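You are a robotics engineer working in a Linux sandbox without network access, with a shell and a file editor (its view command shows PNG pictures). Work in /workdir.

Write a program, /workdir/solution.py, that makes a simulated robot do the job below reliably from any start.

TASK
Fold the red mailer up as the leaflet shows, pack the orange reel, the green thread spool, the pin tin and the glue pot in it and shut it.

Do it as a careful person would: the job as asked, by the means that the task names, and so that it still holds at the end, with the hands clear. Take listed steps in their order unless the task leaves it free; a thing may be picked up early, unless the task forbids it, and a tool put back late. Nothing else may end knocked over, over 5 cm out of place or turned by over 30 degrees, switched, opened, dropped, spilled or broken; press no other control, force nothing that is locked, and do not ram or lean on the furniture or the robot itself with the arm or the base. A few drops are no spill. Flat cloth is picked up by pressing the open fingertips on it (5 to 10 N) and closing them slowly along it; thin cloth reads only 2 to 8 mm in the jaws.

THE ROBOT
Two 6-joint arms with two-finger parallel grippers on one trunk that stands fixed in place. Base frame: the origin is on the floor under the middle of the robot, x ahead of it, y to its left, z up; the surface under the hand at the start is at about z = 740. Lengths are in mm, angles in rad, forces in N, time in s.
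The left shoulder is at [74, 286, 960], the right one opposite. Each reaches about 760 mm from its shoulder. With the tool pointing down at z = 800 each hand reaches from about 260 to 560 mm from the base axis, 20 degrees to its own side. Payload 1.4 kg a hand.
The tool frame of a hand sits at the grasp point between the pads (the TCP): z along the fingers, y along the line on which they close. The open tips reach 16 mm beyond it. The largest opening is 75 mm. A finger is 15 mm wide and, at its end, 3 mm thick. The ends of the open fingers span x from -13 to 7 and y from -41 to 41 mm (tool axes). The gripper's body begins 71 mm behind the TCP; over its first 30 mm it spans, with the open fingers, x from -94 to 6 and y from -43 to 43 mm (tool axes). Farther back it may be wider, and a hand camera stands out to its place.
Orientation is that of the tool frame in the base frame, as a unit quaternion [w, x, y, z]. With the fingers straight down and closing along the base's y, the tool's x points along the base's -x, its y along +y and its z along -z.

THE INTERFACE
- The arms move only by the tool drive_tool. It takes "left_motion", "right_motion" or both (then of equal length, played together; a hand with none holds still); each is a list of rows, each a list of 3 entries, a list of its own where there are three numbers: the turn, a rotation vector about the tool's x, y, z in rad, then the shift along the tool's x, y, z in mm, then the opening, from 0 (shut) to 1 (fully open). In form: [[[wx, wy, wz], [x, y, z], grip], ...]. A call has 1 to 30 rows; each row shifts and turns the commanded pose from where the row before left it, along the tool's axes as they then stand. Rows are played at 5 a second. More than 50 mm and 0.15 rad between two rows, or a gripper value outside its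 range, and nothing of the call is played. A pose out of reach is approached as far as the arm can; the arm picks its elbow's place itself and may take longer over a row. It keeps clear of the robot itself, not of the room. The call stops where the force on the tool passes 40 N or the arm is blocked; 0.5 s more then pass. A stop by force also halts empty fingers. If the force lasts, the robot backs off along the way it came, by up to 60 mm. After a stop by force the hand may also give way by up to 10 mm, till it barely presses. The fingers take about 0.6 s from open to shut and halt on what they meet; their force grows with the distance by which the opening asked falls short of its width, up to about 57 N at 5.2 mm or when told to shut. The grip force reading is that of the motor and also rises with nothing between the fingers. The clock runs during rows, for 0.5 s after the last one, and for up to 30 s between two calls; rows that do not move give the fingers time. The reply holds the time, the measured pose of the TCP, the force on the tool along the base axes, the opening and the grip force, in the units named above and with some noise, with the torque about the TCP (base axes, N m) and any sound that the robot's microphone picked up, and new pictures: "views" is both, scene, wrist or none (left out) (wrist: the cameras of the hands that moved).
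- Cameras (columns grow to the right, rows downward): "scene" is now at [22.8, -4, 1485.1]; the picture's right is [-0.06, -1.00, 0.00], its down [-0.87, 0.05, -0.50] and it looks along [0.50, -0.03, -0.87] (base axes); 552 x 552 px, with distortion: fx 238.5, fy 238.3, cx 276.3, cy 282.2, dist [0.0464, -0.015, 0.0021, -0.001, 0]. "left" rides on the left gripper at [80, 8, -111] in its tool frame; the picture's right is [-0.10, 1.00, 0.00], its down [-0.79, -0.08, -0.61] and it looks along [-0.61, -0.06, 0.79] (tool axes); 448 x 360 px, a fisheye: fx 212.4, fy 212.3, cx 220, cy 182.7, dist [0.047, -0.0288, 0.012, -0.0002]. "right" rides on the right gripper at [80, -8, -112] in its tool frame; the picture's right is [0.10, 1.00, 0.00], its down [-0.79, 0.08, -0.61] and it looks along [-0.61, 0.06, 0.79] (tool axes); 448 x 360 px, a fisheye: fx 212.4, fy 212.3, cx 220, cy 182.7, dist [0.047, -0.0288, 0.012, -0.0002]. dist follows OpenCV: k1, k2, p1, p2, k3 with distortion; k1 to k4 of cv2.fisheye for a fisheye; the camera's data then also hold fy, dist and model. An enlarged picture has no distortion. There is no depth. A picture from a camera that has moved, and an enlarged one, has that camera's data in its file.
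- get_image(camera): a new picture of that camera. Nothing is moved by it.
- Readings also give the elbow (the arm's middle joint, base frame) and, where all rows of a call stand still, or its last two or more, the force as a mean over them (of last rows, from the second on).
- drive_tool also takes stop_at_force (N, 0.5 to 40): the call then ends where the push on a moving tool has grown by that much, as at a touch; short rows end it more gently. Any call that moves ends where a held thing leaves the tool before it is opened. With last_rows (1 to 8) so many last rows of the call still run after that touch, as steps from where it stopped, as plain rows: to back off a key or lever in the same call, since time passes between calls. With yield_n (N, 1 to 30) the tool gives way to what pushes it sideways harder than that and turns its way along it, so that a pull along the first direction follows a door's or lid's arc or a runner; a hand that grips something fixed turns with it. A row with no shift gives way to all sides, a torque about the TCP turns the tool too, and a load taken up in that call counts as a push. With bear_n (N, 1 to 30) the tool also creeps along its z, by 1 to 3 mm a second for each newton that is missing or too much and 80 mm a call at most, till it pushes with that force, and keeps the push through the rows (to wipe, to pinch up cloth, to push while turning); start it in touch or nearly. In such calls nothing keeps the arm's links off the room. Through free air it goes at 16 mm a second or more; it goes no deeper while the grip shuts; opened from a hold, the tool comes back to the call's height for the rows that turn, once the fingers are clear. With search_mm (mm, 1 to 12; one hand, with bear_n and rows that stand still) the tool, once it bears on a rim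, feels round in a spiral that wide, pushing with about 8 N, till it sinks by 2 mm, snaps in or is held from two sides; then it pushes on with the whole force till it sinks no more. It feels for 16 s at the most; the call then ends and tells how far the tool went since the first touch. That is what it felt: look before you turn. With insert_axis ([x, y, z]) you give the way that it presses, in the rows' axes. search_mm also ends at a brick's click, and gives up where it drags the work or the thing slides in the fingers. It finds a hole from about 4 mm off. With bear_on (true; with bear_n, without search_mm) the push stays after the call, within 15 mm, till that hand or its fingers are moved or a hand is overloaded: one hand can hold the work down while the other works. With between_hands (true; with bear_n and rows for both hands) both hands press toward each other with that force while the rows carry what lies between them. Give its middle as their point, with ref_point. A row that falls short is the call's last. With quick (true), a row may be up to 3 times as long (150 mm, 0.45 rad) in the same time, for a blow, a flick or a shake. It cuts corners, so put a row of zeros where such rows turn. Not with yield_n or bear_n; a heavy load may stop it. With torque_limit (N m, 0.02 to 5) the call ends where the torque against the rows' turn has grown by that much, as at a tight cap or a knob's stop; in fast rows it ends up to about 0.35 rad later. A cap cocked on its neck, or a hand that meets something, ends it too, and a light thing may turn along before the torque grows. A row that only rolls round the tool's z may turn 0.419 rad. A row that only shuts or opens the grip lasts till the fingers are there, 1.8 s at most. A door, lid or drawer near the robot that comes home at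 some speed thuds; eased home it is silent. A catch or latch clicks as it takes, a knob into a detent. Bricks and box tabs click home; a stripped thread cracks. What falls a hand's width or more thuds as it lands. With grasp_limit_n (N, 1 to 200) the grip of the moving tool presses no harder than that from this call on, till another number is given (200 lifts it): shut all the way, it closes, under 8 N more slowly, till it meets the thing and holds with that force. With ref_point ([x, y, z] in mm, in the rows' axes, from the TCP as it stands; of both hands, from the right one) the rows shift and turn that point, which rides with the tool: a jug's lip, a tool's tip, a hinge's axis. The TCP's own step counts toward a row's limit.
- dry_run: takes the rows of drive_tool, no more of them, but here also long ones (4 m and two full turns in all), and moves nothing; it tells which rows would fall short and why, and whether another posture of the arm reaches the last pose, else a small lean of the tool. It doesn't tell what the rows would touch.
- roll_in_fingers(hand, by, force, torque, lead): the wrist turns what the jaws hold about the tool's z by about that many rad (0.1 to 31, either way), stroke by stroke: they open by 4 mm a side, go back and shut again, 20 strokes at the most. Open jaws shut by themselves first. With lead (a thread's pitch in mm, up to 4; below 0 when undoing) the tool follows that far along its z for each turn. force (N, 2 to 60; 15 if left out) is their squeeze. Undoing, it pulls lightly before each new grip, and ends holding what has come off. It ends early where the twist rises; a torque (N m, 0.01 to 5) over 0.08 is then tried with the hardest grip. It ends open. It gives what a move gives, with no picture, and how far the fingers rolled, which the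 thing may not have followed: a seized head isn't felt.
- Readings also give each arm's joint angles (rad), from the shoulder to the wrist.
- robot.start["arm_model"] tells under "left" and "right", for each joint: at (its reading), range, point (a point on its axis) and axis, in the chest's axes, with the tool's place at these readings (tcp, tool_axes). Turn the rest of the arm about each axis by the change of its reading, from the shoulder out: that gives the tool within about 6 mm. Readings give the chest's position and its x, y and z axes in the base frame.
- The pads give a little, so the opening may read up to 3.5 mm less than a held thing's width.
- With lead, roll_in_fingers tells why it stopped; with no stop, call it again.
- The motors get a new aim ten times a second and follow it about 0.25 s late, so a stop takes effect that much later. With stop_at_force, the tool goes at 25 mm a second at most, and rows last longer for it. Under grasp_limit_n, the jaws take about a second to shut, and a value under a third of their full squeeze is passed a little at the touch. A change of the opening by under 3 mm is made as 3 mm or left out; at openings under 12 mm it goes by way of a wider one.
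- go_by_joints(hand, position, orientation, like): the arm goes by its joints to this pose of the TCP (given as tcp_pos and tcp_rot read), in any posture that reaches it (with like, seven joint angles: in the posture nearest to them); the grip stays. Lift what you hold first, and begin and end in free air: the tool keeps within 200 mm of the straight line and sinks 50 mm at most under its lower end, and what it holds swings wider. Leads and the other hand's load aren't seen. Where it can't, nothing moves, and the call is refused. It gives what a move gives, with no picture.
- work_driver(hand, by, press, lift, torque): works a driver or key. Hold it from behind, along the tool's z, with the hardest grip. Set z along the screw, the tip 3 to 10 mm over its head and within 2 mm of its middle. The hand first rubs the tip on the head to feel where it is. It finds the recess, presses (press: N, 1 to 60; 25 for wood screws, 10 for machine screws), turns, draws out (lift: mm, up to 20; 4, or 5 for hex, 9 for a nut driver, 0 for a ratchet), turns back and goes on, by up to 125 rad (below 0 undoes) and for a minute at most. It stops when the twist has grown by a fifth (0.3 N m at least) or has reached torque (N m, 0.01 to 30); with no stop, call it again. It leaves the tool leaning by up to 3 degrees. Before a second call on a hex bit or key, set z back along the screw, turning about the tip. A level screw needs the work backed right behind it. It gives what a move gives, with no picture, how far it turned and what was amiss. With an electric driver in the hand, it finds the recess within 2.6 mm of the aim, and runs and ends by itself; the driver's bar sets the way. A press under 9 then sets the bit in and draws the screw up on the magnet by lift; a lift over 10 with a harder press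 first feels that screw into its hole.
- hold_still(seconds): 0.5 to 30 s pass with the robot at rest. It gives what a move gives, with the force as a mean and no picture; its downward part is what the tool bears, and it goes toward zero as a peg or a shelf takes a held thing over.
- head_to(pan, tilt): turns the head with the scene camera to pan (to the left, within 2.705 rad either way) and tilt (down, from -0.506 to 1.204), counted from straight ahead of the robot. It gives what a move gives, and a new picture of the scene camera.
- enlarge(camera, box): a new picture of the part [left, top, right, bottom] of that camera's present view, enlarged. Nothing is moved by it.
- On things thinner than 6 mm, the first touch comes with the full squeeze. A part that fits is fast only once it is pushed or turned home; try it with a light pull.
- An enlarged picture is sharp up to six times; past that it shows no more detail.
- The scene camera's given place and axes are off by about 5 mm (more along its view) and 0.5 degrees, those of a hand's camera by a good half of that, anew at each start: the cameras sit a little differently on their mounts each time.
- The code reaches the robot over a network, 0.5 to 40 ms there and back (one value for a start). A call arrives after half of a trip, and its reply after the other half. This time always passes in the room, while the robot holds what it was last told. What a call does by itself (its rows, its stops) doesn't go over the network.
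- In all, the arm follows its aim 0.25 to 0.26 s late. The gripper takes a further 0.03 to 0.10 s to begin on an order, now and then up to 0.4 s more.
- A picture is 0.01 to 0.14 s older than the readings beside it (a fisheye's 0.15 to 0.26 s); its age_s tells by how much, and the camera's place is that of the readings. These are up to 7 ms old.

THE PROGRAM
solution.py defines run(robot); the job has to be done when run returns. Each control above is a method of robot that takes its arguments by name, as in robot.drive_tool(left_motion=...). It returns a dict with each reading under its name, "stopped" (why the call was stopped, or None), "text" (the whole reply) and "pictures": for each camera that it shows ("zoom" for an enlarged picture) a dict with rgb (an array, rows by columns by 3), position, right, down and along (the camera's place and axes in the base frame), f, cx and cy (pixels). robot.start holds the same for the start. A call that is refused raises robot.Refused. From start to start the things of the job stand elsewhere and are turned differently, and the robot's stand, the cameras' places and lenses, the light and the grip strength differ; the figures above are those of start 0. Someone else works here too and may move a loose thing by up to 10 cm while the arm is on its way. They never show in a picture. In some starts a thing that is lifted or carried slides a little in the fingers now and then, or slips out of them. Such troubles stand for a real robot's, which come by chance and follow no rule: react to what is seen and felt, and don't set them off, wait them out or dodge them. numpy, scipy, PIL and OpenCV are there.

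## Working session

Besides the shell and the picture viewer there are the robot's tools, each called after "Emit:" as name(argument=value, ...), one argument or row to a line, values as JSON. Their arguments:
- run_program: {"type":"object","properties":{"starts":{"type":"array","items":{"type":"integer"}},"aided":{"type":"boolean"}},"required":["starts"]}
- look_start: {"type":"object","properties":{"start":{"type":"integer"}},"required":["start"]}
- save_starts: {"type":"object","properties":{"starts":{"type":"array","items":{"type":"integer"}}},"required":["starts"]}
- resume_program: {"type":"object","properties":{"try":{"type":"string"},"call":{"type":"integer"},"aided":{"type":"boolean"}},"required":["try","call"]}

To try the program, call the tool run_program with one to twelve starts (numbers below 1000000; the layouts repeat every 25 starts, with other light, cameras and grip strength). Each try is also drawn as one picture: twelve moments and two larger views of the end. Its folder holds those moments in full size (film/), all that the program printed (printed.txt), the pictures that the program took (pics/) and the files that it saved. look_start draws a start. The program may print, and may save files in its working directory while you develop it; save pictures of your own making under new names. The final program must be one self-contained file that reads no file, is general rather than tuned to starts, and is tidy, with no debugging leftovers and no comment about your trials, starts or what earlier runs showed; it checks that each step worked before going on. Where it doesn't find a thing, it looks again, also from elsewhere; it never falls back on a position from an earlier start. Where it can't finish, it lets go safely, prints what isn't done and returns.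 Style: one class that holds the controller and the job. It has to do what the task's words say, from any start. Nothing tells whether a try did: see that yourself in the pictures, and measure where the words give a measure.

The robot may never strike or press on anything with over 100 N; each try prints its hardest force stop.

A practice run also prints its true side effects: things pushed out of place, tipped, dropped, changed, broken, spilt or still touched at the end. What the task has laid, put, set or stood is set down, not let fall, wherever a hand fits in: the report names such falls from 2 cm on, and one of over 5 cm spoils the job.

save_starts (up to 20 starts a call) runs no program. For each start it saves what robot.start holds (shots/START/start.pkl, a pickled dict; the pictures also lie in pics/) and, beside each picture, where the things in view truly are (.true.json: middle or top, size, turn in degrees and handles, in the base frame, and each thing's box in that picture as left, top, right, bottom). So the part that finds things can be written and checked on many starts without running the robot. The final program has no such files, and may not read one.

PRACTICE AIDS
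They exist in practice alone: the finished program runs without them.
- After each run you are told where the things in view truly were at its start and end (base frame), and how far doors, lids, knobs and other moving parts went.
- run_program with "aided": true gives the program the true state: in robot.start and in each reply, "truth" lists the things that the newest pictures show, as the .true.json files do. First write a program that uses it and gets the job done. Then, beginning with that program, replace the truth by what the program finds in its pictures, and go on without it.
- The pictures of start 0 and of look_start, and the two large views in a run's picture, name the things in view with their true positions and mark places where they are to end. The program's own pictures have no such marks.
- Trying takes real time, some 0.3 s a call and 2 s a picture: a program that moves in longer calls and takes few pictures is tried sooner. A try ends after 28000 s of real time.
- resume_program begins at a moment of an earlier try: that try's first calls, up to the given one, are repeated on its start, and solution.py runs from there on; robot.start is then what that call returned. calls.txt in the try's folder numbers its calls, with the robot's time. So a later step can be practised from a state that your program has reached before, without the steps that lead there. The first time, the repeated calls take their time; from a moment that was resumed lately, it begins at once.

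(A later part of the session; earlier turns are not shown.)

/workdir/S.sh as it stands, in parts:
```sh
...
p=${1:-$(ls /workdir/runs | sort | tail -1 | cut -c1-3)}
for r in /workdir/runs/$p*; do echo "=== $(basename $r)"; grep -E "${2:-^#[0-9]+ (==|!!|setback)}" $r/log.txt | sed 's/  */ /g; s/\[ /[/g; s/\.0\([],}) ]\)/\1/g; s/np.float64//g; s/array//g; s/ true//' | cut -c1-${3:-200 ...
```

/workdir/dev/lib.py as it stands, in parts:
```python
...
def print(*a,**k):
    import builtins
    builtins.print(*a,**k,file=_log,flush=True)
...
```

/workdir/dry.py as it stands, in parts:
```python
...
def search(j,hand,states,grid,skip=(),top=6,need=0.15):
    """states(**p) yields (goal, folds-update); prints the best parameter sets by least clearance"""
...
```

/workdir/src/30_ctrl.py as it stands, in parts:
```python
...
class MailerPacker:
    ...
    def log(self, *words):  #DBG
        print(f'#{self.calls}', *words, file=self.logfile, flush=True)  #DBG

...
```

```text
truly, at the end (base frame, mm): red mailer middle [326.0, -111.0, 797.0], turned -111.0 degrees; orange reel middle [435.0, 359.0, 748.0], turned 166.0 degrees; red mailer inside top [328.0, -112.0, 793.0], turned -111.0 degrees; green thread spool middle [328.0, 351.0, 753.0], turned 114.0 degrees; pin tin middle [411.0, -406.0, 748.0], turned 92.0 degrees; glue pot middle [520.0, -401.0, 753.0], turned -108.0 degrees; red mailer right wall top middle [326.0, -248.0, 807.0], turned to 56.5 degrees (shut 90.0, open 0.0); red mailer right outer wall middle [308.0, -223.0, 802.0], turned to 52.2 degrees (shut 90.0, open 0.0); red mailer right inner wall middle [346.0, -225.0, 809.0], turned to 57.2 degrees (shut 90.0, open 0.0); red mailer right front ear middle [314.0, -203.0, 834.0], turned to 89.3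 degrees (shut 90.0, open 0.0); red mailer right lid wing middle [407.0, -253.0, 745.0], turned to 0.3 degrees (shut 90.0, open 0.0); red mailer front wall middle [343.0, -117.0, 858.0], turned to 89.7 degrees (shut 90.0, open 0.0); red mailer lid middle [443.0, -156.0, 745.0], turned to 3.8 degrees (shut 90.0, open 0.0); red mailer tuck flap middle [512.0, -182.0, 766.0], turned to 37.7 degrees (shut 90.0, open 0.0); red mailer back wall middle [365.0, -126.0, 742.0], turned to 78.5 degrees (shut 90.0, open 0.0)
truly, parts that move: red mailer left front ear turns from 90 (shut) to 0 (open) degrees: -0 at the start, -75.6 to 166.2 on the way, 90.1 at the end; red mailer front wall turns from 90 (shut) to 0 (open) degrees: 0 at the start, -0.1 to 162 on the way, 89.7 at the end; red mailer right front ear turns from 90 (shut) to 0 (open) degrees: -0 at the start, -75.6 to 165.4 on the way, 89.3 at the end; red mailer left outer wall turns from 90 (shut) to 0 (open) degrees: -0 at the start, -0 to 0.9 on the way, 0.1 at the end; red mailer right outer wall turns from 90 (shut) to 0 (open) degrees: -0 at the start, -0 to 90.5 on the way, 52.2 at the end; red mailer left wall top turns from 90 (shut) to 0 (open) degrees: 0 at the start, -0.1 to 0 on the way, -0 at the end; red mailer right wall top turns from 90 (shut) to 0 (open) degrees: 0 at the start, -0.2 to 97.9 on the way, 56.5 at the end; red mailer left inner wall turns from 90 (shut) to 0 (open) degrees: 0 at the start, 0 to 0.2 on the way, 0 at the end
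Not done: rolling the right side, rolling the left side, folding the right wing, folding the left wing, packing the pin tin, packing the orange reel, packing the glue pot, packing the green thread spool, shutting the lid

start 15: the program ran to its end; ended at 905 s after 502 calls; force stops 1, the hardest at 40 N; side effects: none; picture: runs/076_start15/film.png
truly, at the start (base frame, mm): red mailer middle [435.0, 49.0, 741.0], turned -92.0 degrees; orange reel middle [306.0, 387.0, 748.0], turned 62.0 degrees; red mailer inside top [439.0, 49.0, 743.0], turned -92.0 degrees; green thread spool middle [444.0, 341.0, 753.0], turned -114.0 degrees; pin tin middle [585.0, -143.0, 748.0], turned -105.0 degrees; glue pot middle [262.0, -189.0, 753.0], turned -12.0 degrees; red mailer right front ear middle [346.0, -63.0, 741.0], turned to -0.0 degrees (shut 90.0, open 0.0); red mailer front wall middle [349.0, 52.0, 741.0], turned to 0.0 degrees (shut 90.0, open 0.0); red mailer right outer wall middle [430.0, -74.0, 741.0], turned to -0.0 degrees (shut 90.0, open 0.0); red mailer left front ear middle [354.0, 167.0, 741.0], turned to -0.0 degrees (shut 90.0, open 0.0); red mailer right wall top middle [429.0, -107.0, 741.0], turned to 0.0 degrees (shut 90.0, open 0.0); red mailer right inner wall middle [428.0, -139.0, 741.0], turned to 0.0 degrees (shut 90.0, open 0.0); red mailer left wall top middle [440.0, 205.0, 741.0], turned to 0.0 degrees (shut 90.0, open 0.0); red mailer left inner wall middle [441.0, 237.0, 741.0], turned to 0.0 degrees (shut 90.0, open 0.0); red mailer left outer wall middle [439.0, 172.0, 741.0], turned to -0.0 degrees (shut 90.0, open 0.0); red mailer right back ear middle [515.0, -69.0, 741.0], turned to 0.0 degrees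 (shut 90.0, open 0.0)
truly, at the end (base frame, mm): red mailer middle [381.0, 91.0, 741.0], turned -89.0 degrees; orange reel middle [306.0, 387.0, 748.0], turned 62.0 degrees; red mailer inside top [385.0, 91.0, 743.0], turned -89.0 degrees; green thread spool middle [444.0, 341.0, 753.0], turned -114.0 degrees; pin tin middle [517.0, -409.0, 748.0], turned -90.0 degrees; glue pot middle [411.0, -399.0, 753.0], turned -101.0 degrees; red mailer left wall top middle [378.0, 220.0, 791.0], turned to 57.7 degrees (shut 90.0, open 0.0); red mailer left inner wall middle [379.0, 190.0, 801.0], turned to 57.7 degrees (shut 90.0, open 0.0); red mailer left outer wall middle [378.0, 203.0, 765.0], turned to 51.7 degrees (shut 90.0, open 0.0); red mailer left lid wing middle [437.0, 196.0, 856.0], turned to -0.0 degrees (shut 90.0, open 0.0); red mailer left front ear middle [348.0, 181.0, 769.0], turned to 88.4 degrees (shut 90.0, open 0.0); red mailer left back ear middle [411.0, 183.0, 770.0], turned to 86.1 degrees (shut 90.0, open 0.0)
truly, parts that move: red mailer right front ear turns from 90 (shut) to 0 (open) degrees: -0 at the start, -52.9 to 164.3 on the way, 89.5 at the end; red mailer front wall turns from 90 (shut) to 0 (open) degrees: 0 at the start, 0 to 154.3 on the way, 90.7 at the end; red mailer right outer wall turns from 90 (shut) to 0 (open) degrees: -0 at the start, -0 to 90.5 on the way, 89.6 at the end; red mailer left front ear turns from 90 (shut) to 0 (open) degrees: -0 at the start, -52.9 to 166 on the way, 88.4 at the end; red mailer right wall top turns from 90 (shut) to 0 (open) degrees: 0 at the start, -0.1 to 98.9 on the way, 83.1 at the end; red mailer right inner wall turns from 90 (shut) to 0 (open) degrees: 0 at the start, -0.1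 to 107.5 on the way, 96.1 at the end; red mailer left wall top turns from 90 (shut) to 0 (open) degrees: 0 at the start, -0.2 to 98.5 on the way, 57.7 at the end; red mailer left inner wall turns from 90 (shut) to 0 (open) degrees: 0 at the start, -0.2 to 110.3 on the way, 57.7 at the end
Setback: the edge of the card cannot be lifted
Setback: stopped in row 6 (right hand): the force on the tool passed its limit at 40 N (the readings are from after the stop); the commanded pose is now the measured one
Not done: rolling the left side, folding the right wing, folding the left wing, packing the pin tin, packing the orange reel, packing the glue pot, packing the green thread spool, shutting the lid

start 19: the program ran to its end; ended at 1525 s after 849 calls; force stops 1, the hardest at 40 N; side effects: none; picture: runs/076_start19/film.png
truly, at the start (base frame, mm): red mailer middle [475.0, -85.0, 741.0], turned 148.0 degrees; orange reel middle [380.0, 207.0, 748.0], turned -32.0 degrees; red mailer inside top [473.0, -88.0, 743.0], turned 148.0 degrees; green thread spool middle [501.0, 142.0, 753.0], turned -46.0 degrees; pin tin middle [408.0, -482.0, 748.0], turned 101.0 degrees; glue pot middle [608.0, -337.0, 753.0], turned -127.0 degrees; red mailer tuck flap middle [340.0, -297.0, 741.0], turned to -0.0 degrees (shut 90.0, open 0.0); red mailer lid middle [384.0, -229.0, 741.0], turned to -0.0 degrees (shut 90.0, open 0.0); red mailer left lid wing middle [471.0, -285.0, 741.0], turned to 0.0 degrees (shut 90.0, open 0.0); red mailer right lid wing middle [296.0, -174.0, 741.0], turned to 0.0 degrees (shut 90.0, open 0.0)
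truly, at the end (base frame, mm): red mailer middle [376.0, -45.0, 741.0], turned -74.0 degrees; orange reel middle [413.0, -88.0, 751.0], turned -12.0 degrees; red mailer inside top [380.0, -44.0, 743.0], turned -74.0 degrees; green thread spool middle [366.0, -29.0, 756.0], turned -18.0 degrees; pin tin middle [363.0, -85.0, 751.0], turned 110.0 degrees; glue pot middle [401.0, -13.0, 756.0], turned -73.0 degrees; red mailer right wall top middle [400.0, -132.0, 801.0], turned to 83.7 degrees (shut 90.0, open 0.0); red mailer right outer wall middle [401.0, -135.0, 771.0], turned to 89.6 degrees (shut 90.0, open 0.0); red mailer right inner wall middle [399.0, -129.0, 772.0], turned to 95.5 degrees (shut 90.0, open 0.0); red mailer right lid wing middle [431.0, -114.0, 857.0], turned to 91.5 degrees (shut 90.0, open 0.0)
truly, parts that move: red mailer tuck flap turns from 90 (shut) to 0 (open) degrees: -0 at the start, -0 to 126.7 on the way, 54 at the end; red mailer lid turns from 90 (shut) to 0 (open) degrees: -0 at the start, -10.8 to 14.3 on the way, -1.8 at the end; red mailer left lid wing turns from 90 (shut) to 0 (open) degrees: 0 at the start, 0 to 171.6 on the way, 91 at the end; red mailer right lid wing turns from 90 (shut) to 0 (open) degrees: 0 at the start, 0 to 171.3 on the way, 91.5 at the end; red mailer left back ear turns from 90 (shut) to 0 (open) degrees: 0 at the start, -71.5 to 165.8 on the way, 87.5 at the end; red mailer back wall turns from 90 (shut) to 0 (open) degrees: -0 at the start, -0 to 161.2 on the way, 91 at the end; red mailer right front ear turns from 90 (shut) to 0 (open) degrees: -0 at the start, -44.8 to 162.8 on the way, 89.5 at the end; red mailer right inner wall turns from 90 (shut) to 0 (open) degrees: 0 at the start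, -1 to 108.6 on the way, 95.5 at the end
Setback: the glue pot is no longer where it was
Setback: stopped in row 5 (left hand): the force on the tool passed its limit at 40 N (the readings are from after the stop); the commanded pose is now the measured one
Setback: the orange reel does not come to its place in the box
Setback: the mailer has moved
Setback: the mailer has moved
Setback: the mailer has moved
Not done: shutting the lid

start 20: the program ran to its end; ended at 847 s after 474 calls; force stops 1, the hardest at 40 N; side effects: none; picture: runs/076_start20/film.png
truly, at the start (base frame, mm): red mailer middle [521.0, 46.0, 741.0], turned 146.0 degrees; orange reel middle [313.0, 358.0, 748.0], turned 40.0 degrees; red mailer inside top [519.0, 42.0, 743.0], turned 146.0 degrees; green thread spool middle [298.0, 229.0, 753.0], turned -120.0 degrees; pin tin middle [404.0, -301.0, 748.0], turned -32.0 degrees; glue pot middle [549.0, -244.0, 753.0], turned 87.0 degrees; red mailer right inner wall middle [366.0, 151.0, 741.0], turned to 0.0 degrees (shut 90.0, open 0.0); red mailer right wall top middle [392.0, 133.0, 741.0], turned to 0.0 degrees (shut 90.0, open 0.0); red mailer right outer wall middle [419.0, 115.0, 741.0], turned to -0.0 degrees (shut 90.0, open 0.0); red mailer right back ear middle [379.0, 40.0, 741.0], turned to 0.0 degrees (shut 90.0, open 0.0); red mailer right lid wing middle [339.0, -38.0, 741.0], turned to 0.0 degrees (shut 90.0, open 0.0); red mailer right front ear middle [474.0, 180.0, 741.0], turned to -0.0 degrees (shut 90.0, open 0.0); red mailer tuck flap middle [380.0, -162.0, 741.0], turned to -0.0 degrees (shut 90.0, open 0.0); red mailer back wall middle [473.0, -26.0, 741.0], turned to -0.0 degrees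 (shut 90.0, open 0.0); red mailer lid middle [425.0, -95.0, 741.0], turned to -0.0 degrees (shut 90.0, open 0.0); red mailer front wall middle [569.0, 117.0, 741.0], turned to 0.0 degrees (shut 90.0, open 0.0)
truly, at the end (base frame, mm): red mailer middle [382.0, 154.0, 741.0], turned -90.0 degrees; orange reel middle [313.0, 358.0, 748.0], turned 40.0 degrees; red mailer inside top [386.0, 154.0, 743.0], turned -90.0 degrees; green thread spool middle [422.0, 344.0, 753.0], turned -45.0 degrees; pin tin middle [407.0, -407.0, 748.0], turned -90.0 degrees; glue pot middle [513.0, -408.0, 753.0], turned 87.0 degrees; red mailer left wall top middle [382.0, 282.0, 791.0], turned to 57.8 degrees (shut 90.0, open 0.0); red mailer left inner wall middle [382.0, 253.0, 801.0], turned to 57.8 degrees (shut 90.0, open 0.0); red mailer left outer wall middle [382.0, 265.0, 765.0], turned to 51.8 degrees (shut 90.0, open 0.0); red mailer left lid wing middle [442.0, 257.0, 856.0], turned to -0.0 degrees (shut 90.0, open 0.0); red mailer left front ear middle [350.0, 244.0, 770.0], turned to 88.7 degrees (shut 90.0, open 0.0); red mailer left back ear middle [415.0, 246.0, 771.0], turned to 85.3 degrees (shut 90.0, open 0.0); red mailer front wall middle [325.0, 154.0, 771.0], turned to 89.6 degrees (shut 90.0, open 0.0); red mailer tuck flap middle [434.0, 154.0, 934.0], turned to 22.8 degrees (shut 90.0, open 0.0); red mailer lid middle [442.0, 154.0, 855.0], turned to 0.8 degrees (shut 90.0, open 0.0); red mailer back wall middle [439.0, 154.0, 771.0], turned to 87.9 degrees (shut 90.0, open 0.0)
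truly, parts that move: red mailer right inner wall turns from 90 (shut) to 0 (open) degrees: 0 at the start, -0.7 to 110 on the way, 106.6 at the end; red mailer right wall top turns from 90 (shut) to 0 (open) degrees: 0 at the start, -0.2 to 99 on the way, 69.7 at the end; red mailer right outer wall turns from 90 (shut) to 0 (open) degrees: -0 at the start, -0 to 90.5 on the way, 89.7 at the end; red mailer right back ear turns from 90 (shut) to 0 (open) degrees: 0 at the start, -60.6 to 163.8 on the way, 89.5 at the end; red mailer right lid wing turns from 90 (shut) to 0 (open) degrees: 0 at the start, 0 to 0.4 on the way, 0.3 at the end; red mailer right front ear turns from 90 (shut) to 0 (open) degrees: -0 at the start, -36 to 163.9 on the way, 89.5 at the end; red mailer tuck flap turns from 90 (shut) to 0 (open) degrees: -0 at the start, -0 to 58.3 on the way, 22.8 at the end; red mailer back wall turns from 90 (shut) to 0 (open) degrees: -0 at the start, -0 to 158.3 on the way, 87.9 at the end
Setback: stopped in row 4 (left hand): the force on the tool passed its limit at 40 N (the readings are from after the stop); the commanded pose is now the measured one
Not done: rolling the left side, folding the right wing, folding the left wing, packing the pin tin, packing the orange reel, packing the glue pot, packing the green thread spool, shutting the lid

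start 22: the program ran to its end; ended at 319 s after 247 calls; force stops 1, the hardest at 40 N; side effects: none; picture: runs/076_start22/film.png
truly, at the start (base frame, mm): red mailer middle [473.0, -121.0, 741.0], turned -131.0 degrees; orange reel middle [453.0, 323.0, 748.0], turned -130.0 degrees; red mailer inside top [476.0, -124.0, 743.0], turned -131.0 degrees; green thread spool middle [383.0, 176.0, 753.0], turned -59.0 degrees; pin tin middle [345.0, -474.0, 748.0], turned 64.0 degrees; glue pot middle [466.0, -423.0, 753.0], turned 100.0 degrees; red mailer right wall top middle [371.0, -239.0, 741.0], turned to 0.0 degrees (shut 90.0, open 0.0); red mailer right inner wall middle [350.0, -263.0, 741.0], turned to 0.0 degrees (shut 90.0, open 0.0); red mailer right outer wall middle [393.0, -214.0, 741.0], turned to -0.0 degrees (shut 90.0, open 0.0); red mailer right front ear middle [334.0, -152.0, 741.0], turned to -0.0 degrees (shut 90.0, open 0.0); red mailer right back ear middle [462.0, -263.0, 741.0], turned to 0.0 degrees (shut 90.0, open 0.0); red mailer front wall middle [409.0, -65.0, 741.0], turned to 0.0 degrees (shut 90.0, open 0.0); red mailer left front ear middle [485.0, 21.0, 741.0], turned to -0.0 degrees (shut 90.0, open 0.0); red mailer back wall middle [539.0, -177.0, 741.0], turned to -0.0 degrees (shut 90.0, open 0.0); red mailer right lid wing middle [535.0, -311.0, 741.0], turned to 0.0 degrees (shut 90.0, open 0.0); red mailer lid middle [602.0, -233.0, 741.0], turned to -0.0 degrees (shut 90.0, open 0.0)
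truly, at the end (base frame, mm): red mailer middle [473.0, -121.0, 741.0], turned -131.0 degrees; orange reel middle [665.0, 372.0, 748.0], turned -127.0 degrees; red mailer inside top [476.0, -124.0, 743.0], turned -131.0 degrees; green thread spool middle [574.0, 286.0, 757.0], turned -3.0 degrees; pin tin middle [345.0, -474.0, 748.0], turned 64.0 degrees; glue pot middle [466.0, -423.0, 753.0], turned 100.0 degrees; red mailer right inner wall middle [350.0, -263.0, 741.0], turned to 0.0 degrees (shut 90.0, open 0.0); red mailer right wall top middle [371.0, -239.0, 741.0], turned to 0.0 degrees (shut 90.0, open 0.0); red mailer right back ear middle [462.0, -263.0, 741.0], turned to 0.0 degrees (shut 90.0, open 0.0); red mailer right lid wing middle [535.0, -311.0, 741.0], turned to 0.0 degrees (shut 90.0, open 0.0); red mailer right outer wall middle [393.0, -214.0, 741.0], turned to -0.0 degrees (shut 90.0, open 0.0); red mailer right front ear middle [334.0, -152.0, 741.0], turned to -0.0 degrees (shut 90.0, open 0.0)
truly, parts that move: red mailer right wall top turns from 90 (shut) to 0 (open) degrees: 0 at the start, 0 to 0 on the way, 0 at the end; red mailer right inner wall turns from 90 (shut) to 0 (open) degrees: 0 at the start, 0 to 0 on the way, 0 at the end; red mailer right outer wall turns from 90 (shut) to 0 (open) degrees: -0 at the start, -0 to -0 on the way, -0 at the end; red mailer right front ear turns from 90 (shut) to 0 (open) degrees: -0 at the start, -0 to -0 on the way, -0 at the end; red mailer right back ear turns from 90 (shut) to 0 (open) degrees: 0 at the start, 0 to 0 on the way, 0 at the end; red mailer front wall turns from 90 (shut) to 0 (open) degrees: 0 at the start, 0 to 0 on the way, 0 at the end; red mailer left front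 ear turns from 90 (shut) to 0 (open) degrees: -0 at the start, -0 to -0 on the way, -0 at the end; red mailer back wall turns from 90 (shut) to 0 (open) degrees: -0 at the start, -0 to -0 on the way, -0 at the end
Setback: the pictures from the hands do not agree
Setback: stopped in row 7 (left hand): the force on the tool passed its limit at 40 N (the readings are from after the stop); the commanded pose is now the measured one
Setback: the grip missed the green thread spool
Setback: the grip missed the green thread spool
Setback: the grip missed the green thread spool
Not done: making room for it, creasing the tuck flap, raising the front and back walls, turning in the right ears, turning in the left ears, rolling the right side, rolling the left side, folding the right wing, folding the left wing, packing the pin tin, packing the orange reel, packing the glue pot, packing the green thread spool, shutting the lid

start 25: the program ran to its end; ended at 1238 s after 722 calls; force stops 2, the hardest at 40 N; side effects: none; picture: runs/076_start25/film.png
truly, at the start (base frame, mm): red mailer middle [451.0, -97.0, 741.0], turned -70.0 degrees; orange reel middle [391.0, 200.0, 748.0], turned 45.0 degrees; red mailer inside top [455.0, -96.0, 743.0], turned -70.0 degrees; green thread spool middle [435.0, 292.0, 753.0], turned -106.0 degrees; pin tin middle [441.0, -368.0, 748.0], turned -40.0 degrees; glue pot middle [523.0, -369.0, 753.0], turned 74.0 degrees; red mailer left front ear middle [332.0, -18.0, 741.0], turned to -0.0 degrees (shut 90.0, open 0.0); red mailer left inner wall middle [387.0, 80.0, 741.0], turned to 0.0 degrees (shut 90.0, open 0.0); red mailer left wall top middle [398.0, 50.0, 741.0], turned to 0.0 degrees (shut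 90.0, open 0.0); red mailer left outer wall middle [409.0, 19.0, 741.0], turned to -0.0 degrees (shut 90.0, open 0.0); red mailer front wall middle [370.0, -126.0, 741.0], turned to 0.0 degrees (shut 90.0, open 0.0); red mailer left back ear middle [492.0, 40.0, 741.0], turned to 0.0 degrees (shut 90.0, open 0.0); red mailer back wall middle [532.0, -68.0, 741.0], turned to -0.0 degrees (shut 90.0, open 0.0); red mailer left lid wing middle [577.0, 59.0, 741.0], turned to 0.0 degrees (shut 90.0, open 0.0); red mailer right front ear middle [410.0, -234.0, 741.0], turned to -0.0 degrees (shut 90.0, open 0.0); red mailer right inner wall middle [515.0, -274.0, 741.0], turned to 0.0 degrees (shut 90.0, open 0.0)
truly, at the end (base frame, mm): red mailer middle [441.0, -4.0, 741.0], turned -97.0 degrees; orange reel middle [511.0, 360.0, 748.0], turned 68.0 degrees; red mailer inside top [445.0, -5.0, 743.0], turned -97.0 degrees; green thread spool middle [406.0, 349.0, 753.0], turned -106.0 degrees; pin tin middle [482.0, -404.0, 748.0], turned -90.0 degrees; glue pot middle [385.0, -458.0, 753.0], turned 88.0 degrees; leaflet middle [639.0, 403.0, 873.0], turned -89.0 degrees; red mailer right wall top middle [427.0, -132.0, 791.0], turned to 56.8 degrees (shut 90.0, open 0.0); red mailer left wall top middle [456.0, 124.0, 791.0], turned to 57.1 degrees (shut 90.0, open 0.0)
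truly, parts that move: red mailer left front ear turns from 90 (shut) to 0 (open) degrees: -0 at the start, -36.4 to 166.3 on the way, 89.3 at the end; red mailer left inner wall turns from 90 (shut) to 0 (open) degrees: 0 at the start, -0.5 to 108.8 on the way, 61.4 at the end; red mailer left wall top turns from 90 (shut) to 0 (open) degrees: 0 at the start, -0.1 to 99.2 on the way, 57.1 at the end; red mailer left outer wall turns from 90 (shut) to 0 (open) degrees: -0 at the start, -0 to 90.5 on the way, 89.7 at the end; red mailer front wall turns from 90 (shut) to 0 (open) degrees: 0 at the start, 0 to 151.1 on the way, 89.4 at the end; red mailer left back ear turns from 90 (shut) to 0 (open) degrees: 0 at the start, -76.4 to 162.4 on the way, 87.4 at the end; red mailer back wall turns from 90 (shut) to 0 (open) degrees: -0 at the start, -0.1 to 162.3 on the way, 92.4 at the end; red mailer left lid wing turns from 90 (shut) to 0 (open) degrees: 0 at the start, 0 to 74.5 on the way, 74.5 at the end
Setback: the grip missed the orange reel
Setback: stopped in row 10 (right hand): the force on the tool passed its limit at 40 N (the readings are from after the stop); the commanded pose is now the measured one
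Setback: stopped in row 4 (left hand): the force on the tool passed its limit at 40 N (the readings are from after the stop); the commanded pose is now the measured one
Setback: the mailer has moved
Setback: the mailer has moved
Setback: the mailer has moved
Not done: folding the left wing, packing the pin tin, packing the orange reel, packing the glue pot, packing the green thread spool, shutting the lid
```

```bash
cd /workdir; for s in 3 13 15 20 8 25 4 10 19; do echo "=== $s"; grep -E "^#[0-9]+ (== [a-zA-Z]|!!)" runs/076_start$s/log.txt | sed 's/  */ /g; s/\[ /[/g; s/\.0\([],}) ]\)/\1/g; s/np.float64//g; s/array//g; s/ true//; s/|.*//' | grep -v "margin" | cut -c1-75 | tr '\n' ';' | cut -c1-1300; echo; done
```

```text
=== 3
#47 == cal ;#103 == lane ;#184 == SETBACK the edge of the card cannot be lifted;#195 == failed ;#216 == flap ;#276 == walls ;#345 == ears1 ;#391 == ears ;#439 !! stopped in row 1 (right hand): the held thing left the tool; the co;#441 !! stopped in row 2 (right hand): the held thing left the tool; the co;#442 !! stopped in row 2 (right hand): the held thing left the tool; the co;#443 !! stopped in row 2 (right hand): the held thing left the tool; the co;#466 == failed ;

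=== 13
#46 == cal ;#102 == lane ;#160 == flap ;#214 == failed ;#270 == walls ;#339 == ears1 ;#385 == ears ;#433 !! stopped in row 2 (right hand): the held thing left the tool; the co;#434 !! stopped in row 1 (right hand): the held thing left the tool; the co;#445 == failed ;

=== 15
#46 == cal ;#87 == lane ;#155 == SETBACK the edge of the card cannot be lifted;#166 == failed ;#185 == flap ;#245 == walls ;#314 == ears1 ;#360 == ears ;#407 !! stopped in row 2 (right hand): the held thing left the tool; the co;#408 !! stopped in row 1 (right hand): the held thing left the tool; the co;#410 !! stopped in row 2 (right hand): the held thing left the tool; the co;#411 !! stopped in row 2 (right hand): the held thing left the tool; the co;#423 !! heard: click, click;#429 == side1 ;#442 !! stopped in row 6 (right hand): the force on the tool passed its lim;#442 == SETBACK stopped in row 6 (right hand): the force on the tool passed;#455 == failed ;#491 !! stopped in row 2 (left hand): the held thing left the tool; the com;#492 !! stopped in row 2 (left hand): the held thing left the tool; the com;#493 !! stopped in row 2 (left hand): the held thing left the tool; the com;#502 == failed ;

=== 20
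#46 == cal ;#102 == lane ;#147 == flap ;#207 == walls ;#276 == ears1 ;#322 == ears ;#370 !! stopped in row 1 (right hand): the held thing left the tool; the co;#371 !! stopped in row 2 (right hand): the held thing left the tool; the co;#372 !! stopped in row 2 (right hand): the held thing left the tool; the co;#373 !! stopped in row 1 (right hand): the held thing left the tool; the co;#391 == side1 ;#416 !! stopped in row 4 (left hand): the force on the tool passed its limi;#416 == SETBACK stopped in row 4 (left hand): the force on the tool passed ;#428 == failed ;#463 !! stopped in row 1 (left hand): the held thing left the tool; the com;#464 !! stopped in row 1 (left hand): the held thing left the tool; the com;#465 !! stopped in row 1 (left hand): the held thing left the tool; the com;#466 !! stopped in row 2 (left hand): the held thing left the tool; the com;#474 == failed ;

=== 8
#46 == cal ;#102 == lane ;#183 == SETBACK the edge of the card cannot be lifted;#194 == failed ;#213 == flap ;#272 == walls ;#321 !! stopped in row 10 (left hand): the force on the tool passed its lim;#321 == SETBACK stopped in row 10 (left hand): the force on the tool passed;#333 == failed ;#363 == ears1 ;#409 == ears ;#457 !! stopped in row 2 (right hand): the held thing left the tool; the co;#458 !! stopped in row 2 (right hand): the held thing left the tool; the co;#459 !! stopped in row 2 (right hand): the held thing left the tool; the co;#460 !! stopped in row 2 (right hand): the held thing left the tool; the co;#461 !! heard: click, click;#479 == side1 ;#516 !! stopped in row 1 (left hand): the held thing left the tool; the com;#518 !! stopped in row 2 (left hand): the held thing left the tool; the com;#519 !! stopped in row 2 (left hand): the held thing left the tool; the com;#531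 !! heard: click, click;#539 == sides ;#594 == SETBACK the box does not come into place;#626 == failed ;#681 == SETBACK the box does not come into place;#713 == failed ;#769 == SETBACK the box does not come into place;#801 == failed ;#859 == SETBACK the box does not come into place;#892 == failed ;

=== 25
#46 == cal ;#109 == SETBACK the grip missed the orange reel;#114 == failed ;#138 == lane ;#201 == flap ;#253 == walls ;#322 == ears1 ;#348 !! stopped in row 10 (right hand): the force on the tool passed its li;#348 == SETBACK stopped in row 10 (right hand): the force on the tool passe;#360 == failed ;#390 == ears ;#437 !! stopped in row 2 (right hand): the held thing left the tool; the co;#439 !! stopped in row 2 (right hand): the held thing left the tool; the co;#459 == side1 ;#484 !! stopped in row 4 (left hand): the force on the tool passed its limi;#484 == SETBACK stopped in row 4 (left hand): the force on the tool passed ;#496 == failed ;#532 !! stopped in row 2 (left hand): the held thing left the tool; the com;#533 !! stopped in row 2 (left hand): the held thing left the tool; the com;#534 !! stopped in row 2 (left hand): the held thing left the tool; the com;#535 !! stopped in row 2 (left hand): the held thing left the tool; the com;#553 == sides ;#583 == wing1 ;#591 == SETBACK the mailer has moved;#612 == failed ;#631 == SETBACK the mailer has moved;#652 == failed ;#671 == SETBACK the mailer has moved;#692 == failed ;#722 == failed ;

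=== 4
#45 == cal ;#116 == lane ;#164 == flap ;#211 == failed ;#255 == walls ;#324 == ears1 ;#370 == ears ;#417 !! stopped in row 2 (right hand): the held thing left the tool; the co;#420 !! heard: click, click;#439 == side1 ;#464 !! stopped in row 4 (left hand): the force on the tool passed its limi;#464 == SETBACK stopped in row 4 (left hand): the force on the tool passed ;#476 == failed ;#512 !! stopped in row 1 (left hand): the held thing left the tool; the com;#514 !! stopped in row 1 (left hand): the held thing left the tool; the com;#515 !! stopped in row 2 (left hand): the held thing left the tool; the com;#533 == sides ;#563 == wing1 ;#593 == wings ;#637 == tin ;#646 == SETBACK the grip missed the orange reel;#651 == failed ;#660 == SETBACK the grip missed the orange reel;#666 == failed ;#745 == SETBACK the orange reel does not come to its place in the box;#746 == failed ;#806 == SETBACK the orange reel does not come to its place in the box;#822 == failed ;

=== 10
#46 == cal ;#128 == lane ;#165 == flap ;#221 == failed ;#265 == walls ;#334 == ears1 ;#380 == failed ;#410 == failed ;#440 == ears ;#458 !! stopped in row 5 (right hand): the force on the tool passed its lim;#458 == SETBACK stopped in row 5 (right hand): the force on the tool passed;#470 == failed ;#518 !! stopped in row 1 (right hand): the held thing left the tool; the co;#520 !! stopped in row 2 (right hand): the held thing left the tool; the co;#521 !! stopped in row 2 (right hand): the held thing left the tool; the co;#533 !! heard: click, click;#539 == side1 ;#564 !! stopped in row 4 (left hand): the force on the tool passed its limi;#564 == SETBACK stopped in row 4 (left hand): the force on the tool passed ;#576 == failed ;#634 == sides ;#664 == wing1 ;#694 == wings ;#727 == tin ;#760 == reel ;#793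 == pot ;#814 == spool ;#848 == shut ;

=== 19
#46 == cal ;#58 == SETBACK the glue pot is no longer where it was;#64 == failed ;#118 == lane ;#164 == flap ;#224 == walls ;#293 == ears1 ;#339 == ears ;#387 !! stopped in row 2 (right hand): the held thing left the tool; the co;#388 !! stopped in row 2 (right hand): the held thing left the tool; the co;#389 !! stopped in row 2 (right hand): the held thing left the tool; the co;#390 !! stopped in row 2 (right hand): the held thing left the tool; the co;#401 !! heard: click, click;#409 == side1 ;#434 !! stopped in row 5 (left hand): the force on the tool passed its limi;#434 == SETBACK stopped in row 5 (left hand): the force on the tool passed ;#446 == failed ;#482 !! stopped in row 2 (left hand): the held thing left the tool; the com;#483 !! stopped in row 1 (left hand): the held thing left the tool; the com;#503 == sides ;#533 == wing1 ;#563 == wings ;#591 !! right hand out of reach, approached as far as the arm can: row 1 (r;#607 == tin ;#686 == SETBACK the orange reel does not come to its place in the box;#687 == failed ;#688 == reel ;#721 == pot ;#766 == spool ;#801 == failed ;#806 == SETBACK the mailer has moved;#817 == failed ;#822 == SETBACK the mailer has moved;#833 == failed ;#838 == SETBACK the mailer has moved;#849 == failed ;
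```

```bash
cd /workdir && cat > V.sh <<'E'
#!/bin/bash
# ./V.sh run_start from to [width]
awk -v a=$2 -v b=$3 '{n=substr($1,2)+0; if(n>=a&&n<=b)print}' /workdir/runs/$1/log.txt | sed 's/  */ /g; s/\[ /[/g; s/\.0\([],}) ]\)/\1/g; s/\. / /g; s/\.\]/]/g; s/np.float64//g; s/array//g; s/ true//; s/ dq.*//' | cut -c1-${4:-220}
E
chmod +x V.sh; ./V.sh 076_start13 378 445 230
```

```text
#378 | [409, 3] -89 t0 lefre=166 frw=87 bw=76 rfre=90 rbe=84 lebe=85 li=4
#379 left| [409, 3] -89 t0 frw=87 bw=76 rfre=90 rbe=84 lefre=91 lebe=85 li=4 l [-218.7 -32.1 81.9] e [-0.7 1.8 1.9] F [4.5 -4.4 2.2] w 0.0
#385 survey [409.3 1.7 -89.4] {'back': 85} 230 0.92 0.048 | [409, 3] -89 t0 
#385 gauge front 87.5 0.67
#385 gauge ('front ear', -1) 92.5 0.61
#385 gauge ('back ear', -1) 85 0.23
#385 == ears | [409, 3] -89 t0 
#386 survey [409.3 1.5 -89.4] {'back': 85} 225 0.91 0.048 | [409, 3] -89 t0 
#389 survey [409.3 2 -89.4] {} 187 0.92 0.051 | [409, 3] -89 t0 frw=87 lefre=91 lebe=85 li=4 bw=76 rfre=90 tfl=38
#392 hold l [-37 0.1 1 ] e [-1 -9.9 -2 ] F [-1.8 -2.6 25.7] w 0
#393 survey [409.5 1.5 -89.4] {} 194 0.92 0.049 | [409, 2] -89 t0 lefre=91 frw=87 lebe=85 bw=76 li=4 rfre=90 rbe=84
#400 back| [409, 2] -89 t0 lefre=91 lebe=85 frw=87 bw=87 rbe=84 li=4 rfre=90 r [99.1 66.2 101.1] e [-3.6 -1 -1.1] F [-2.1 10 -1.5] w 0.0
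#401 back| [409, 2] -89 t0 lefre=91 lebe=85 frw=87 bw=87 li=4 r [198.4 -0.6 100.2] e [-1.6 -0.6 0.2] F [0.9 8.3 -0.7] w 0.0
#404 front| [410, 2] -89 t0 rfre=90 lefre=91 lebe=85 frw=92 bw=87 rbe=84 li=4 r [60.4 -57.1 49.4] e [-4.6 0.9 4.4] F [3.4 -10.2 3.1] w 0.0
#405 front| [410, 2] -89 t0 lefre=91 lebe=85 frw=92 bw=87 rfre=90 li=4 r [126.9 -92.8 72.1] e [-3.1 2.2 2.1] F [-3.4 3.4 -3.1] w 0.0
#411 pry 18 54.7| [410, 2] -89 t0 riw=9 rwt=9 lefre=91 lebe=85 frw=92 bw=87 rbe=84 li=4 r [211 0.5 18.9] e [-2.8 0.5 5.3] F [12.1 -0.9 -1.7] w 24.8
#412 pry 37 56.4| [410, 2] -89 t0 riw=20 lefre=91 lebe=85 frw=92 rwt=17 bw=87 rbe=84 rfre=90 r [203.8 0.7 36.3] e [-3.2 0.7 5.4] F [8.4 -0.4 -2 ] w 24.4
#413 pry 57 57.0| [410, 2] -89 t0 riw=39 lefre=91 lebe=85 frw=92 bw=87 rwt=17 rbe=84 rfre=90 r [189.8 0.3 50 ] e [-4.9 0.3 4.8] F [3.6 0.2 -1.7] w 24.4
#415 | [410, 2] -89 t0 riw=14 lefre=91 lebe=85 frw=92 bw=87 rwt=2 li=4
#418 up r [86.7 -1.6 98.7] e [-3.6 3.4 8.8] F [3 -3.4 3.5] w 66.2
#419 | [410, 2] -89 t0 rwt=10 riw=26 row=84 lefre=91 rfre=90 lebe=85 frw=92 bw=86 rbe=89
#424 over| [410, 2] -89 t0 row=90 rfre=90 rwt=65 riw=42 rbe=90 lefre=91 lebe=85 frw=92 bw=86 r [52.3 -5.1 54.8] e [-2.6 -0.7 1.1] F [3 -2.4 5.8] w 66.2
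#425 astride r [94.9 -3.7 15.3] e [-1.1 1.3 3.3] F [3.4 -5.4 5.2] w 38.4
#426 | [410, 2] -89 t0 riw=48 row=89 rfre=90 rwt=97 rbe=89 lefre=91 lebe=85 frw=91 bw=86
#432 pinch 4.3 | [411, 6] -88 t0 riw=77 row=90 rfre=92 rwt=86 rbe=91 frw=91 bw=86 li=4 lefre=90 r [78.6 -0.1 12.8] e [-7.6 4.9 5 ] F [4.4 -2.5 3.1] w 28.6
#433 !! stopped in row 2 (right hand): the held thing left the tool; the commanded pose is now the measured one
#433 pinch 5 | [411, 10] -88 t0 riw=93 row=90 rfre=94 rwt=76 rbe=92 frw=91 bw=86 li=4 lefre=90 r [76.2 1.6 14 ] e [-9.9 6.6 6.2] F [0.9 0.4 0.5] w 22.4
#434 !! stopped in row 1 (right hand): the held thing left the tool; the commanded pose is now the measured one
#434 pinch 5 | [413, 14] -88 t0 row=90 riw=102 rfre=93 rwt=70 rbe=92 frw=91 bw=86 li=4 lefre=90 r [74.7 3.4 14.4] e [-11.5 8.4 6.6] F [-0.4 1 0.7] w 17.6
#435 pinch 5.6 | [413, 16] -88 t1 row=90 riw=106 rfre=92 rwt=69 rbe=91 frw=91 bw=86 li=4 lefre=90 r [73.9 3.6 14.4] e [-12.3 8.6 6.6] F [0.3 -0.5 1.2] w 14.6
#436 pinch 4.7 | [413, 18] -88 t1 row=90 riw=110 rfre=91 rwt=69 rbe=90 frw=91 bw=86 li=4 lefre=90 r [73 3.4 14.5] e [-13.1 8.4 6.7] F [0.3 -0.1 0.4] w 11.6
#442 survey [377.2 -144.6 -133.8] {('outer', 1): 87, ('top', 1): 90, ('inner', 1): 90} 8 0.28 0.288 | [326, -111] -111 t79 rwt=56 row=52 riw=57 rfre=89 rbe=82 frw=90 li=4 tfl=38 bw=78
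#443 survey [395.2 -114.8 -164.1] {('outer', 1): 60, ('top', 1): 89, ('inner', 1): 90} 24 0.51 0.294 | [326, -111] -111 t79 rwt=56 row=52 riw=57 rfre=89 rbe=82 frw=90 li=4 tfl=38 bw=78
#444 survey [401.5 -118.8 -173.2] {('outer', 1): 67, ('top', 1): 89, ('inner', 1): 90} 9 0.38 0.259 | [326, -111] -111 t79 rwt=56 row=52 riw=57 rfre=89 rbe=82 frw=90 li=4 tfl=38 bw=78
#445 survey [400 -116.9 -170.7] {('outer', 1): 60, ('top', 1): 88, ('inner', 1): 90} 8 0.32 0.278 | [326, -111] -111 t79 rwt=56 row=52 riw=57 rfre=89 rbe=82 frw=90 li=4 tfl=38 bw=78
#445 == failed | [326, -111] -111 t79 rwt=56 row=52 riw=57 rfre=89 rbe=82 frw=90 li=4 tfl=38 bw=78
```

```bash
cd /workdir && cat > sides.py <<'E'
import re,glob,sys
for d in sorted(glob.glob(f'/workdir/runs/{sys.argv[1]}*')):
    st={}; line=''
    for l in open(d+'/log.txt'):
        st.update({k:int(v) for k,v in re.findall(r'(\w+)=(-?\d+)',l)})
        m=re.match(r'#(\d+) (up|over|astride|pinch|press \d+|== side|== failed|!! heard)',l)
        if not m: continue
        t=m[2]
        if t=='up': h='r' if ' r ' in l[:12] else 'le'; line=f"{d[14:]} #{m[1]} {h} "; continue
        if not line: continue
        S=lambda:f"{st.get(h+'ow')}/{st.get(h+'wt')}/{st.get(h+'iw')}"
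        tt=re.search(r' t(\d+) ',l); tt='' if not tt or tt[1] in '01' else 'T'+tt[1]
        if t=='over': line+=f"w{st['frw']},{st['bw']} e{st.get(h+'fre')},{st.get(h+'be')} over {S()} "
        elif t=='astride': line+='e'+re.sub(r'\s+',' ',re.search(r'e (\[.*?\])',l)[1])+' '
        elif t=='pinch': line+=f"p{S()}{tt} "
        elif t.startswith('press'): line+=f"P{S()}{tt} "
        elif t=='!! heard': line+='click'*l.count('click')+' '
        else: print(line,t[3:]); line=''
E
python3 sides.py 076; ./V.sh 076_start10 555 634 200 | grep -v "held thing"
```

```text
076_start10 #503 r w87,89 e92,90 over 90/94/11 e[-0.8 2.6 4.5] p90/82/82 p89/76/95 p90/71/104 p90/69/109 p90/79/102 P90/80/99 clickclick P90/80/99 P90/82/98  side
076_start10 #597 le w88,88 e90,90 over 90/97/9 e[1.6 2.7 3.6] p89/80/86 p89/75/95 p90/70/107 p90/70/110 p90/70/110 P90/70/109 P90/70/109 P90/70/109  side
076_start13 #418 r w92,86 e90,90 over 90/65/42 e[-1.1 1.3 3.3] p90/86/77 p90/76/93 p90/70/102 p90/69/106 p90/69/110  failed
076_start15 #393 r w92,90 e90,90 over 90/68/38 e[-0.5 0.7 1.1] p90/85/79 p89/76/93 p90/70/103 p90/68/108 p90/74/107 P90/80/100 clickclick P90/80/99 P90/83/96  side
076_start15 #476 le w91,89 e90,90 over 90/72/34 e[1. 1.4 3. ] p90/85/79 p90/75/94 p90/71/102 p90/69/108 p90/68/110  failed
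076_start19 #372 r w91,89 e90,90 over 90/95/11 e[-1.4 3.2 6.2] p90/86/77 p90/74/95 p90/70/103 p90/69/109 p90/78/102 clickclick P90/81/98 P90/81/98 P90/84/96  side
076_start19 #466 le w91,89 e90,90 over 90/92/12 e[1.1 2.8 3.6] p90/84/80 p90/74/96 p90/70/104 p90/69/109 p90/70/110 P90/70/109 P90/70/109 P90/70/108  side
076_start20 #355 r w90,88 e90,90 over 90/91/11 e[-1.4 2.7 3.5] p90/85/79 p90/75/94 p90/70/104 p90/69/108 p90/70/110 P90/70/109 P90/69/109 P90/70/109  side
076_start20 #448 le w90,88 e90,90 over 90/93/10 e[-0. 1.4 3. ] p90/83/82 p90/74/96 p90/69/105 p90/69/108 p90/69/111  failed
076_start25 #422 r w90,89 e90,90 over 90/85/20 e[-1.8 2.3 3.6] p90/82/84 p90/74/96 p90/70/103 p90/69/110 p90/70/110 P90/70/109 P90/70/109 P90/70/109  side
076_start25 #517 le w90,89 e90,90 over 90/94/11 e[0.9 0.6 4. ] p90/89/73 p90/74/96 p90/71/101 p90/68/108 p90/72/108 P90/70/109 P90/70/109 P90/70/109  side
076_start3 #425 r w92,88 e91,90 over 90/67/34 e[-1.5 0.2 0.5] p90/89/72 p90/75/93 p90/71/102 p90/69/108 p90/68/110 P48/57/58T79 P48/57/58T79 P48/57/58T79  failed
076_start4 #402 r w92,88 e90,90 over 90/68/32 e[-0.4 2.7 3.9] p90/83/82 p89/77/93 p90/71/104 p90/80/99 clickclick p90/82/98 P90/82/97 P90/82/97 P90/85/94  side
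076_start4 #497 le w91,88 e90,90 over 90/92/12 e[0.2 1.3 2.9] p90/82/83 p90/74/97 p90/69/105 p90/69/110 p90/69/111 P90/70/109 P90/70/109 P90/70/109  side
076_start8 #442 r w90,90 e90,90 over 90/91/11 e[0. 2.2 5.2] p90/86/78 p90/76/92 p90/70/102 p90/69/108 p90/80/100 clickclick P90/81/98 P90/81/98 P90/82/97  side
076_start8 #502 le w90,90 e90,90 over 90/93/13 e[-0.7 9.2 -2.9] p89/87/78 p90/73/97 p90/69/106 p90/69/109 p90/70/110 clickclick P90/82/97 P90/82/97 P90/86/93  side
#555 pry 15 55.8| [419, 17] -90 t0 leiw=6 bw=88 lewt=6 riw=97 row=90 frw=88 rbe=90 rfre=90 rwt=83 leow=2 l [-212.8 5.4 16.9] e [-2.8 5.4 -8.2] F [-9 0.3 -3.8] w 24.4
#556 pry 21 56.1| [419, 17] -90 t0 leiw=10 bw=88 riw=97 lewt=10 row=90 frw=88 rbe=90 rfre=90 rwt=83 l [-211.4 5.6 22 ] e [-3.1 5.6 -6.7] F [-8.8 2.6 -2.1] w 24.4
#557 pry 23 55.7| [419, 17] -90 t0 leiw=12 bw=88 riw=97 lewt=12 row=90 frw=88 rbe=90 rfre=90 rwt=83 l [-210.3 4.7 23.7] e [-4.8 4.7 -9.5] F [-8.9 -0 -1.7] w 24.4
#558 pry 26 56.0| [419, 17] -90 t0 leiw=13 bw=88 riw=97 lewt=13 row=90 frw=88 rbe=90 rfre=90 rwt=83 l [-209.4 5.4 26.5] e [-5 5.4 -8.4] F [-8.8 -0.6 -2.3] w 24.4
#559 pry 31 56.6| [419, 17] -90 t0 leiw=15 bw=88 riw=97 lewt=15 row=90 frw=88 rbe=90 rfre=90 rwt=83 l [-207.7 5.7 30.7] e [-5.1 5.7 -6.5] F [-8.1 2.6 -1.3] w 24.4
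#562 | [419, 17] -90 t0 bw=88 riw=97 row=90 frw=88 rbe=90 rfre=90 rwt=83 lewt=2
#564 !! stopped in row 4 (left hand): the force on the tool passed its limit at 40 N (the readings are from after the stop); the commanded pose is now the measured one
#564 == SETBACK stopped in row 4 (left hand): the force on the tool passed its limit at 40 N (the readings are from after the stop); the commanded pose is now the measured one
#565 == | [419, 17] -90 t0 bw=88 riw=97 row=90 frw=88 rbe=90 rfre=90 rwt=83 lewt=2
#576 survey [420.4 17.8 -90 ] {('outer', -1): -2, ('top', -1): 5, ('inner', -1): -2} 254 0.9 0.037 | [419, 17] -90 t0 lewt=2
#576 == failed | [419, 17] -90 t0 lewt=2
#577 survey [420.4 17.8 -90 ] {'back': 90} 253 0.9 0.037 | [419, 17] -90 t0 lewt=2
#580 survey [420.3 17.8 -90.1] {} 196 0.9 0.042 | [419, 17] -90 t0 rwt=83 frw=88 rfre=90 riw=97 row=90 rbe=90 bw=88 tfl=22
#583 hold r [32.4 2.4 2.3] e [-3.6 -7.6 -0.7] F [1.9 -2.1 24.9] w 0.0
#584 survey [420.9 18.1 -90 ] {} 199 0.9 0.036 | [420, 18] -90 t0 riw=97 row=90 rbe=90 rfre=90 bw=88 frw=88 rwt=83 lefre=88 lebe=85
#590 pry 15 54.2| [420, 18] -90 t0 leiw=7 riw=97 lewt=9 row=90 rbe=90 rfre=90 bw=88 frw=88 rwt=83 l [-211.4 1.1 15.9] e [2.4 1.1 2.2] F [-10.9 -0 -2.8] w 24.4
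#591 pry 31 56.7| [420, 18] -90 t0 leiw=13 riw=97 row=90 lewt=15 rbe=90 rfre=90 bw=88 frw=88 rwt=83 leow=2 l [-207.8 1.3 30.8] e [0.7 1.3 2.6] F [-7.9 0.3 -2.8] w 24.2
#592 pry 46 57.7| [420, 18] -90 t0 leiw=14 riw=97 row=90 rbe=90 lewt=26 rfre=90 bw=88 frw=88 rwt=83 leow=4 l [-199 1.5 43.6] e [0.6 1.5 3.1] F [-5.5 0.7 -2.2] w 24.0
#594 | [420, 18] -90 t0 riw=97 row=90 rbe=90 rfre=90 bw=88 frw=88 rwt=83 lewt=8
#597 up l [-90.8 -4.8 92 ] e [-0.5 0.2 2 ] F [-2.2 1.2 4.4] w 66.4
#598 | [420, 18] -90 t0 lewt=18 leiw=5 riw=97 leow=88 row=90 lefre=89 rbe=90 rfre=90 bw=88 frw=88
#603 over| [420, 18] -90 t0 leow=90 lefre=90 lewt=97 leiw=9 lebe=90 riw=96 row=90 rbe=90 rfre=90 bw=88 l [-50.2 -6.5 53.6] e [-1.4 -5.7 -8.3] F [-2.6 -4.4 4.6] w 66
#604 astride l [-94.4 -2.3 15.6] e [1.6 2.7 3.6] F [-3.8 -6.7 3.8] w 38.0
#605 | [420, 18] -90 t0 leiw=46 leow=90 lefre=90 lewt=99 lebe=90 riw=96 row=90 rbe=90 rfre=90 bw=88
#611 pinch 0.6 | [421, 14] -91 t0 leiw=86 leow=89 lefre=89 lewt=80 lebe=89 frw=88 bw=88 riw=96 l [-81.4 1.3 11.3] e [4.7 6.3 3.5] F [-2.9 -2.9 2.3] w 28.8
#612 pinch 0.8 | [421, 12] -92 t0 leiw=95 leow=89 lefre=89 lewt=75 lebe=89 frw=88 bw=88 riw=96 l [-81.3 1.3 11.4] e [4.9 6.3 3.6] F [-2.6 -2.1 1.7] w 23.2
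#613 pinch 0.8 | [421, 10] -92 t0 leow=90 leiw=107 lefre=90 lewt=70 lebe=90 frw=88 bw=88 riw=96 l [-82 1.6 11.5] e [4.2 6.6 3.7] F [-2.5 -2.5 2.8] w 17.6
#614 pinch 9.8 | [421, 8] -92 t0 leow=90 leiw=110 lefre=90 lewt=70 lebe=90 frw=88 bw=88 riw=96 l [-81.9 1.6 11.5] e [4.3 6.6 3.7] F [-3.6 -1.8 3.4] w 12.4
#615 pinch 9.6 | [421, 8] -92 t0 leow=90 leiw=110 lefre=90 lewt=70 lebe=90 frw=88 bw=88 riw=96 l [-81.9 1.6 11.5] e [4.3 6.6 3.7] F [-2.5 -1.7 2.4] w 12.4
#621 survey [422.5 9.2 -91.6] {('outer', -1): 90, ('top', -1): 40, ('inner', -1): 90} 223 0.87 0.032 | [421, 9] -92 t0 
#626 press 4| [421, 9] -92 t0 lewt=70 leiw=109 leow=90 lefre=90 lebe=90 frw=88 bw=88 tfl=22 l [-86.4 -3 64.5] e [-1.4 -3 2.5] F [0.3 0.2 9.9] w 0.0
#627 press 10| [421, 9] -92 t0 lewt=70 leiw=109 leow=90 lefre=90 lebe=90 frw=88 bw=88 tfl=22 l [-85.7 -3.4 63.2] e [-0.7 -3.4 1.2] F [1.6 0 14.6] w 0.0
#628 press 16| [421, 9] -92 t0 lewt=70 leiw=109 leow=90 lefre=90 lebe=90 frw=88 bw=88 tfl=22 l [-86.4 -4.8 61.5] e [-1.4 -4.8 -0.5] F [0.6 0.2 19.8] w 0.0
#634 survey [423 9.3 -91.7] {('outer', -1): 90, ('top', -1): 41, ('inner', -1): 90} 222 0.86 0.027 | [421, 9] -92 t0 
#634 == sides | [421, 9] -92 t0 
```

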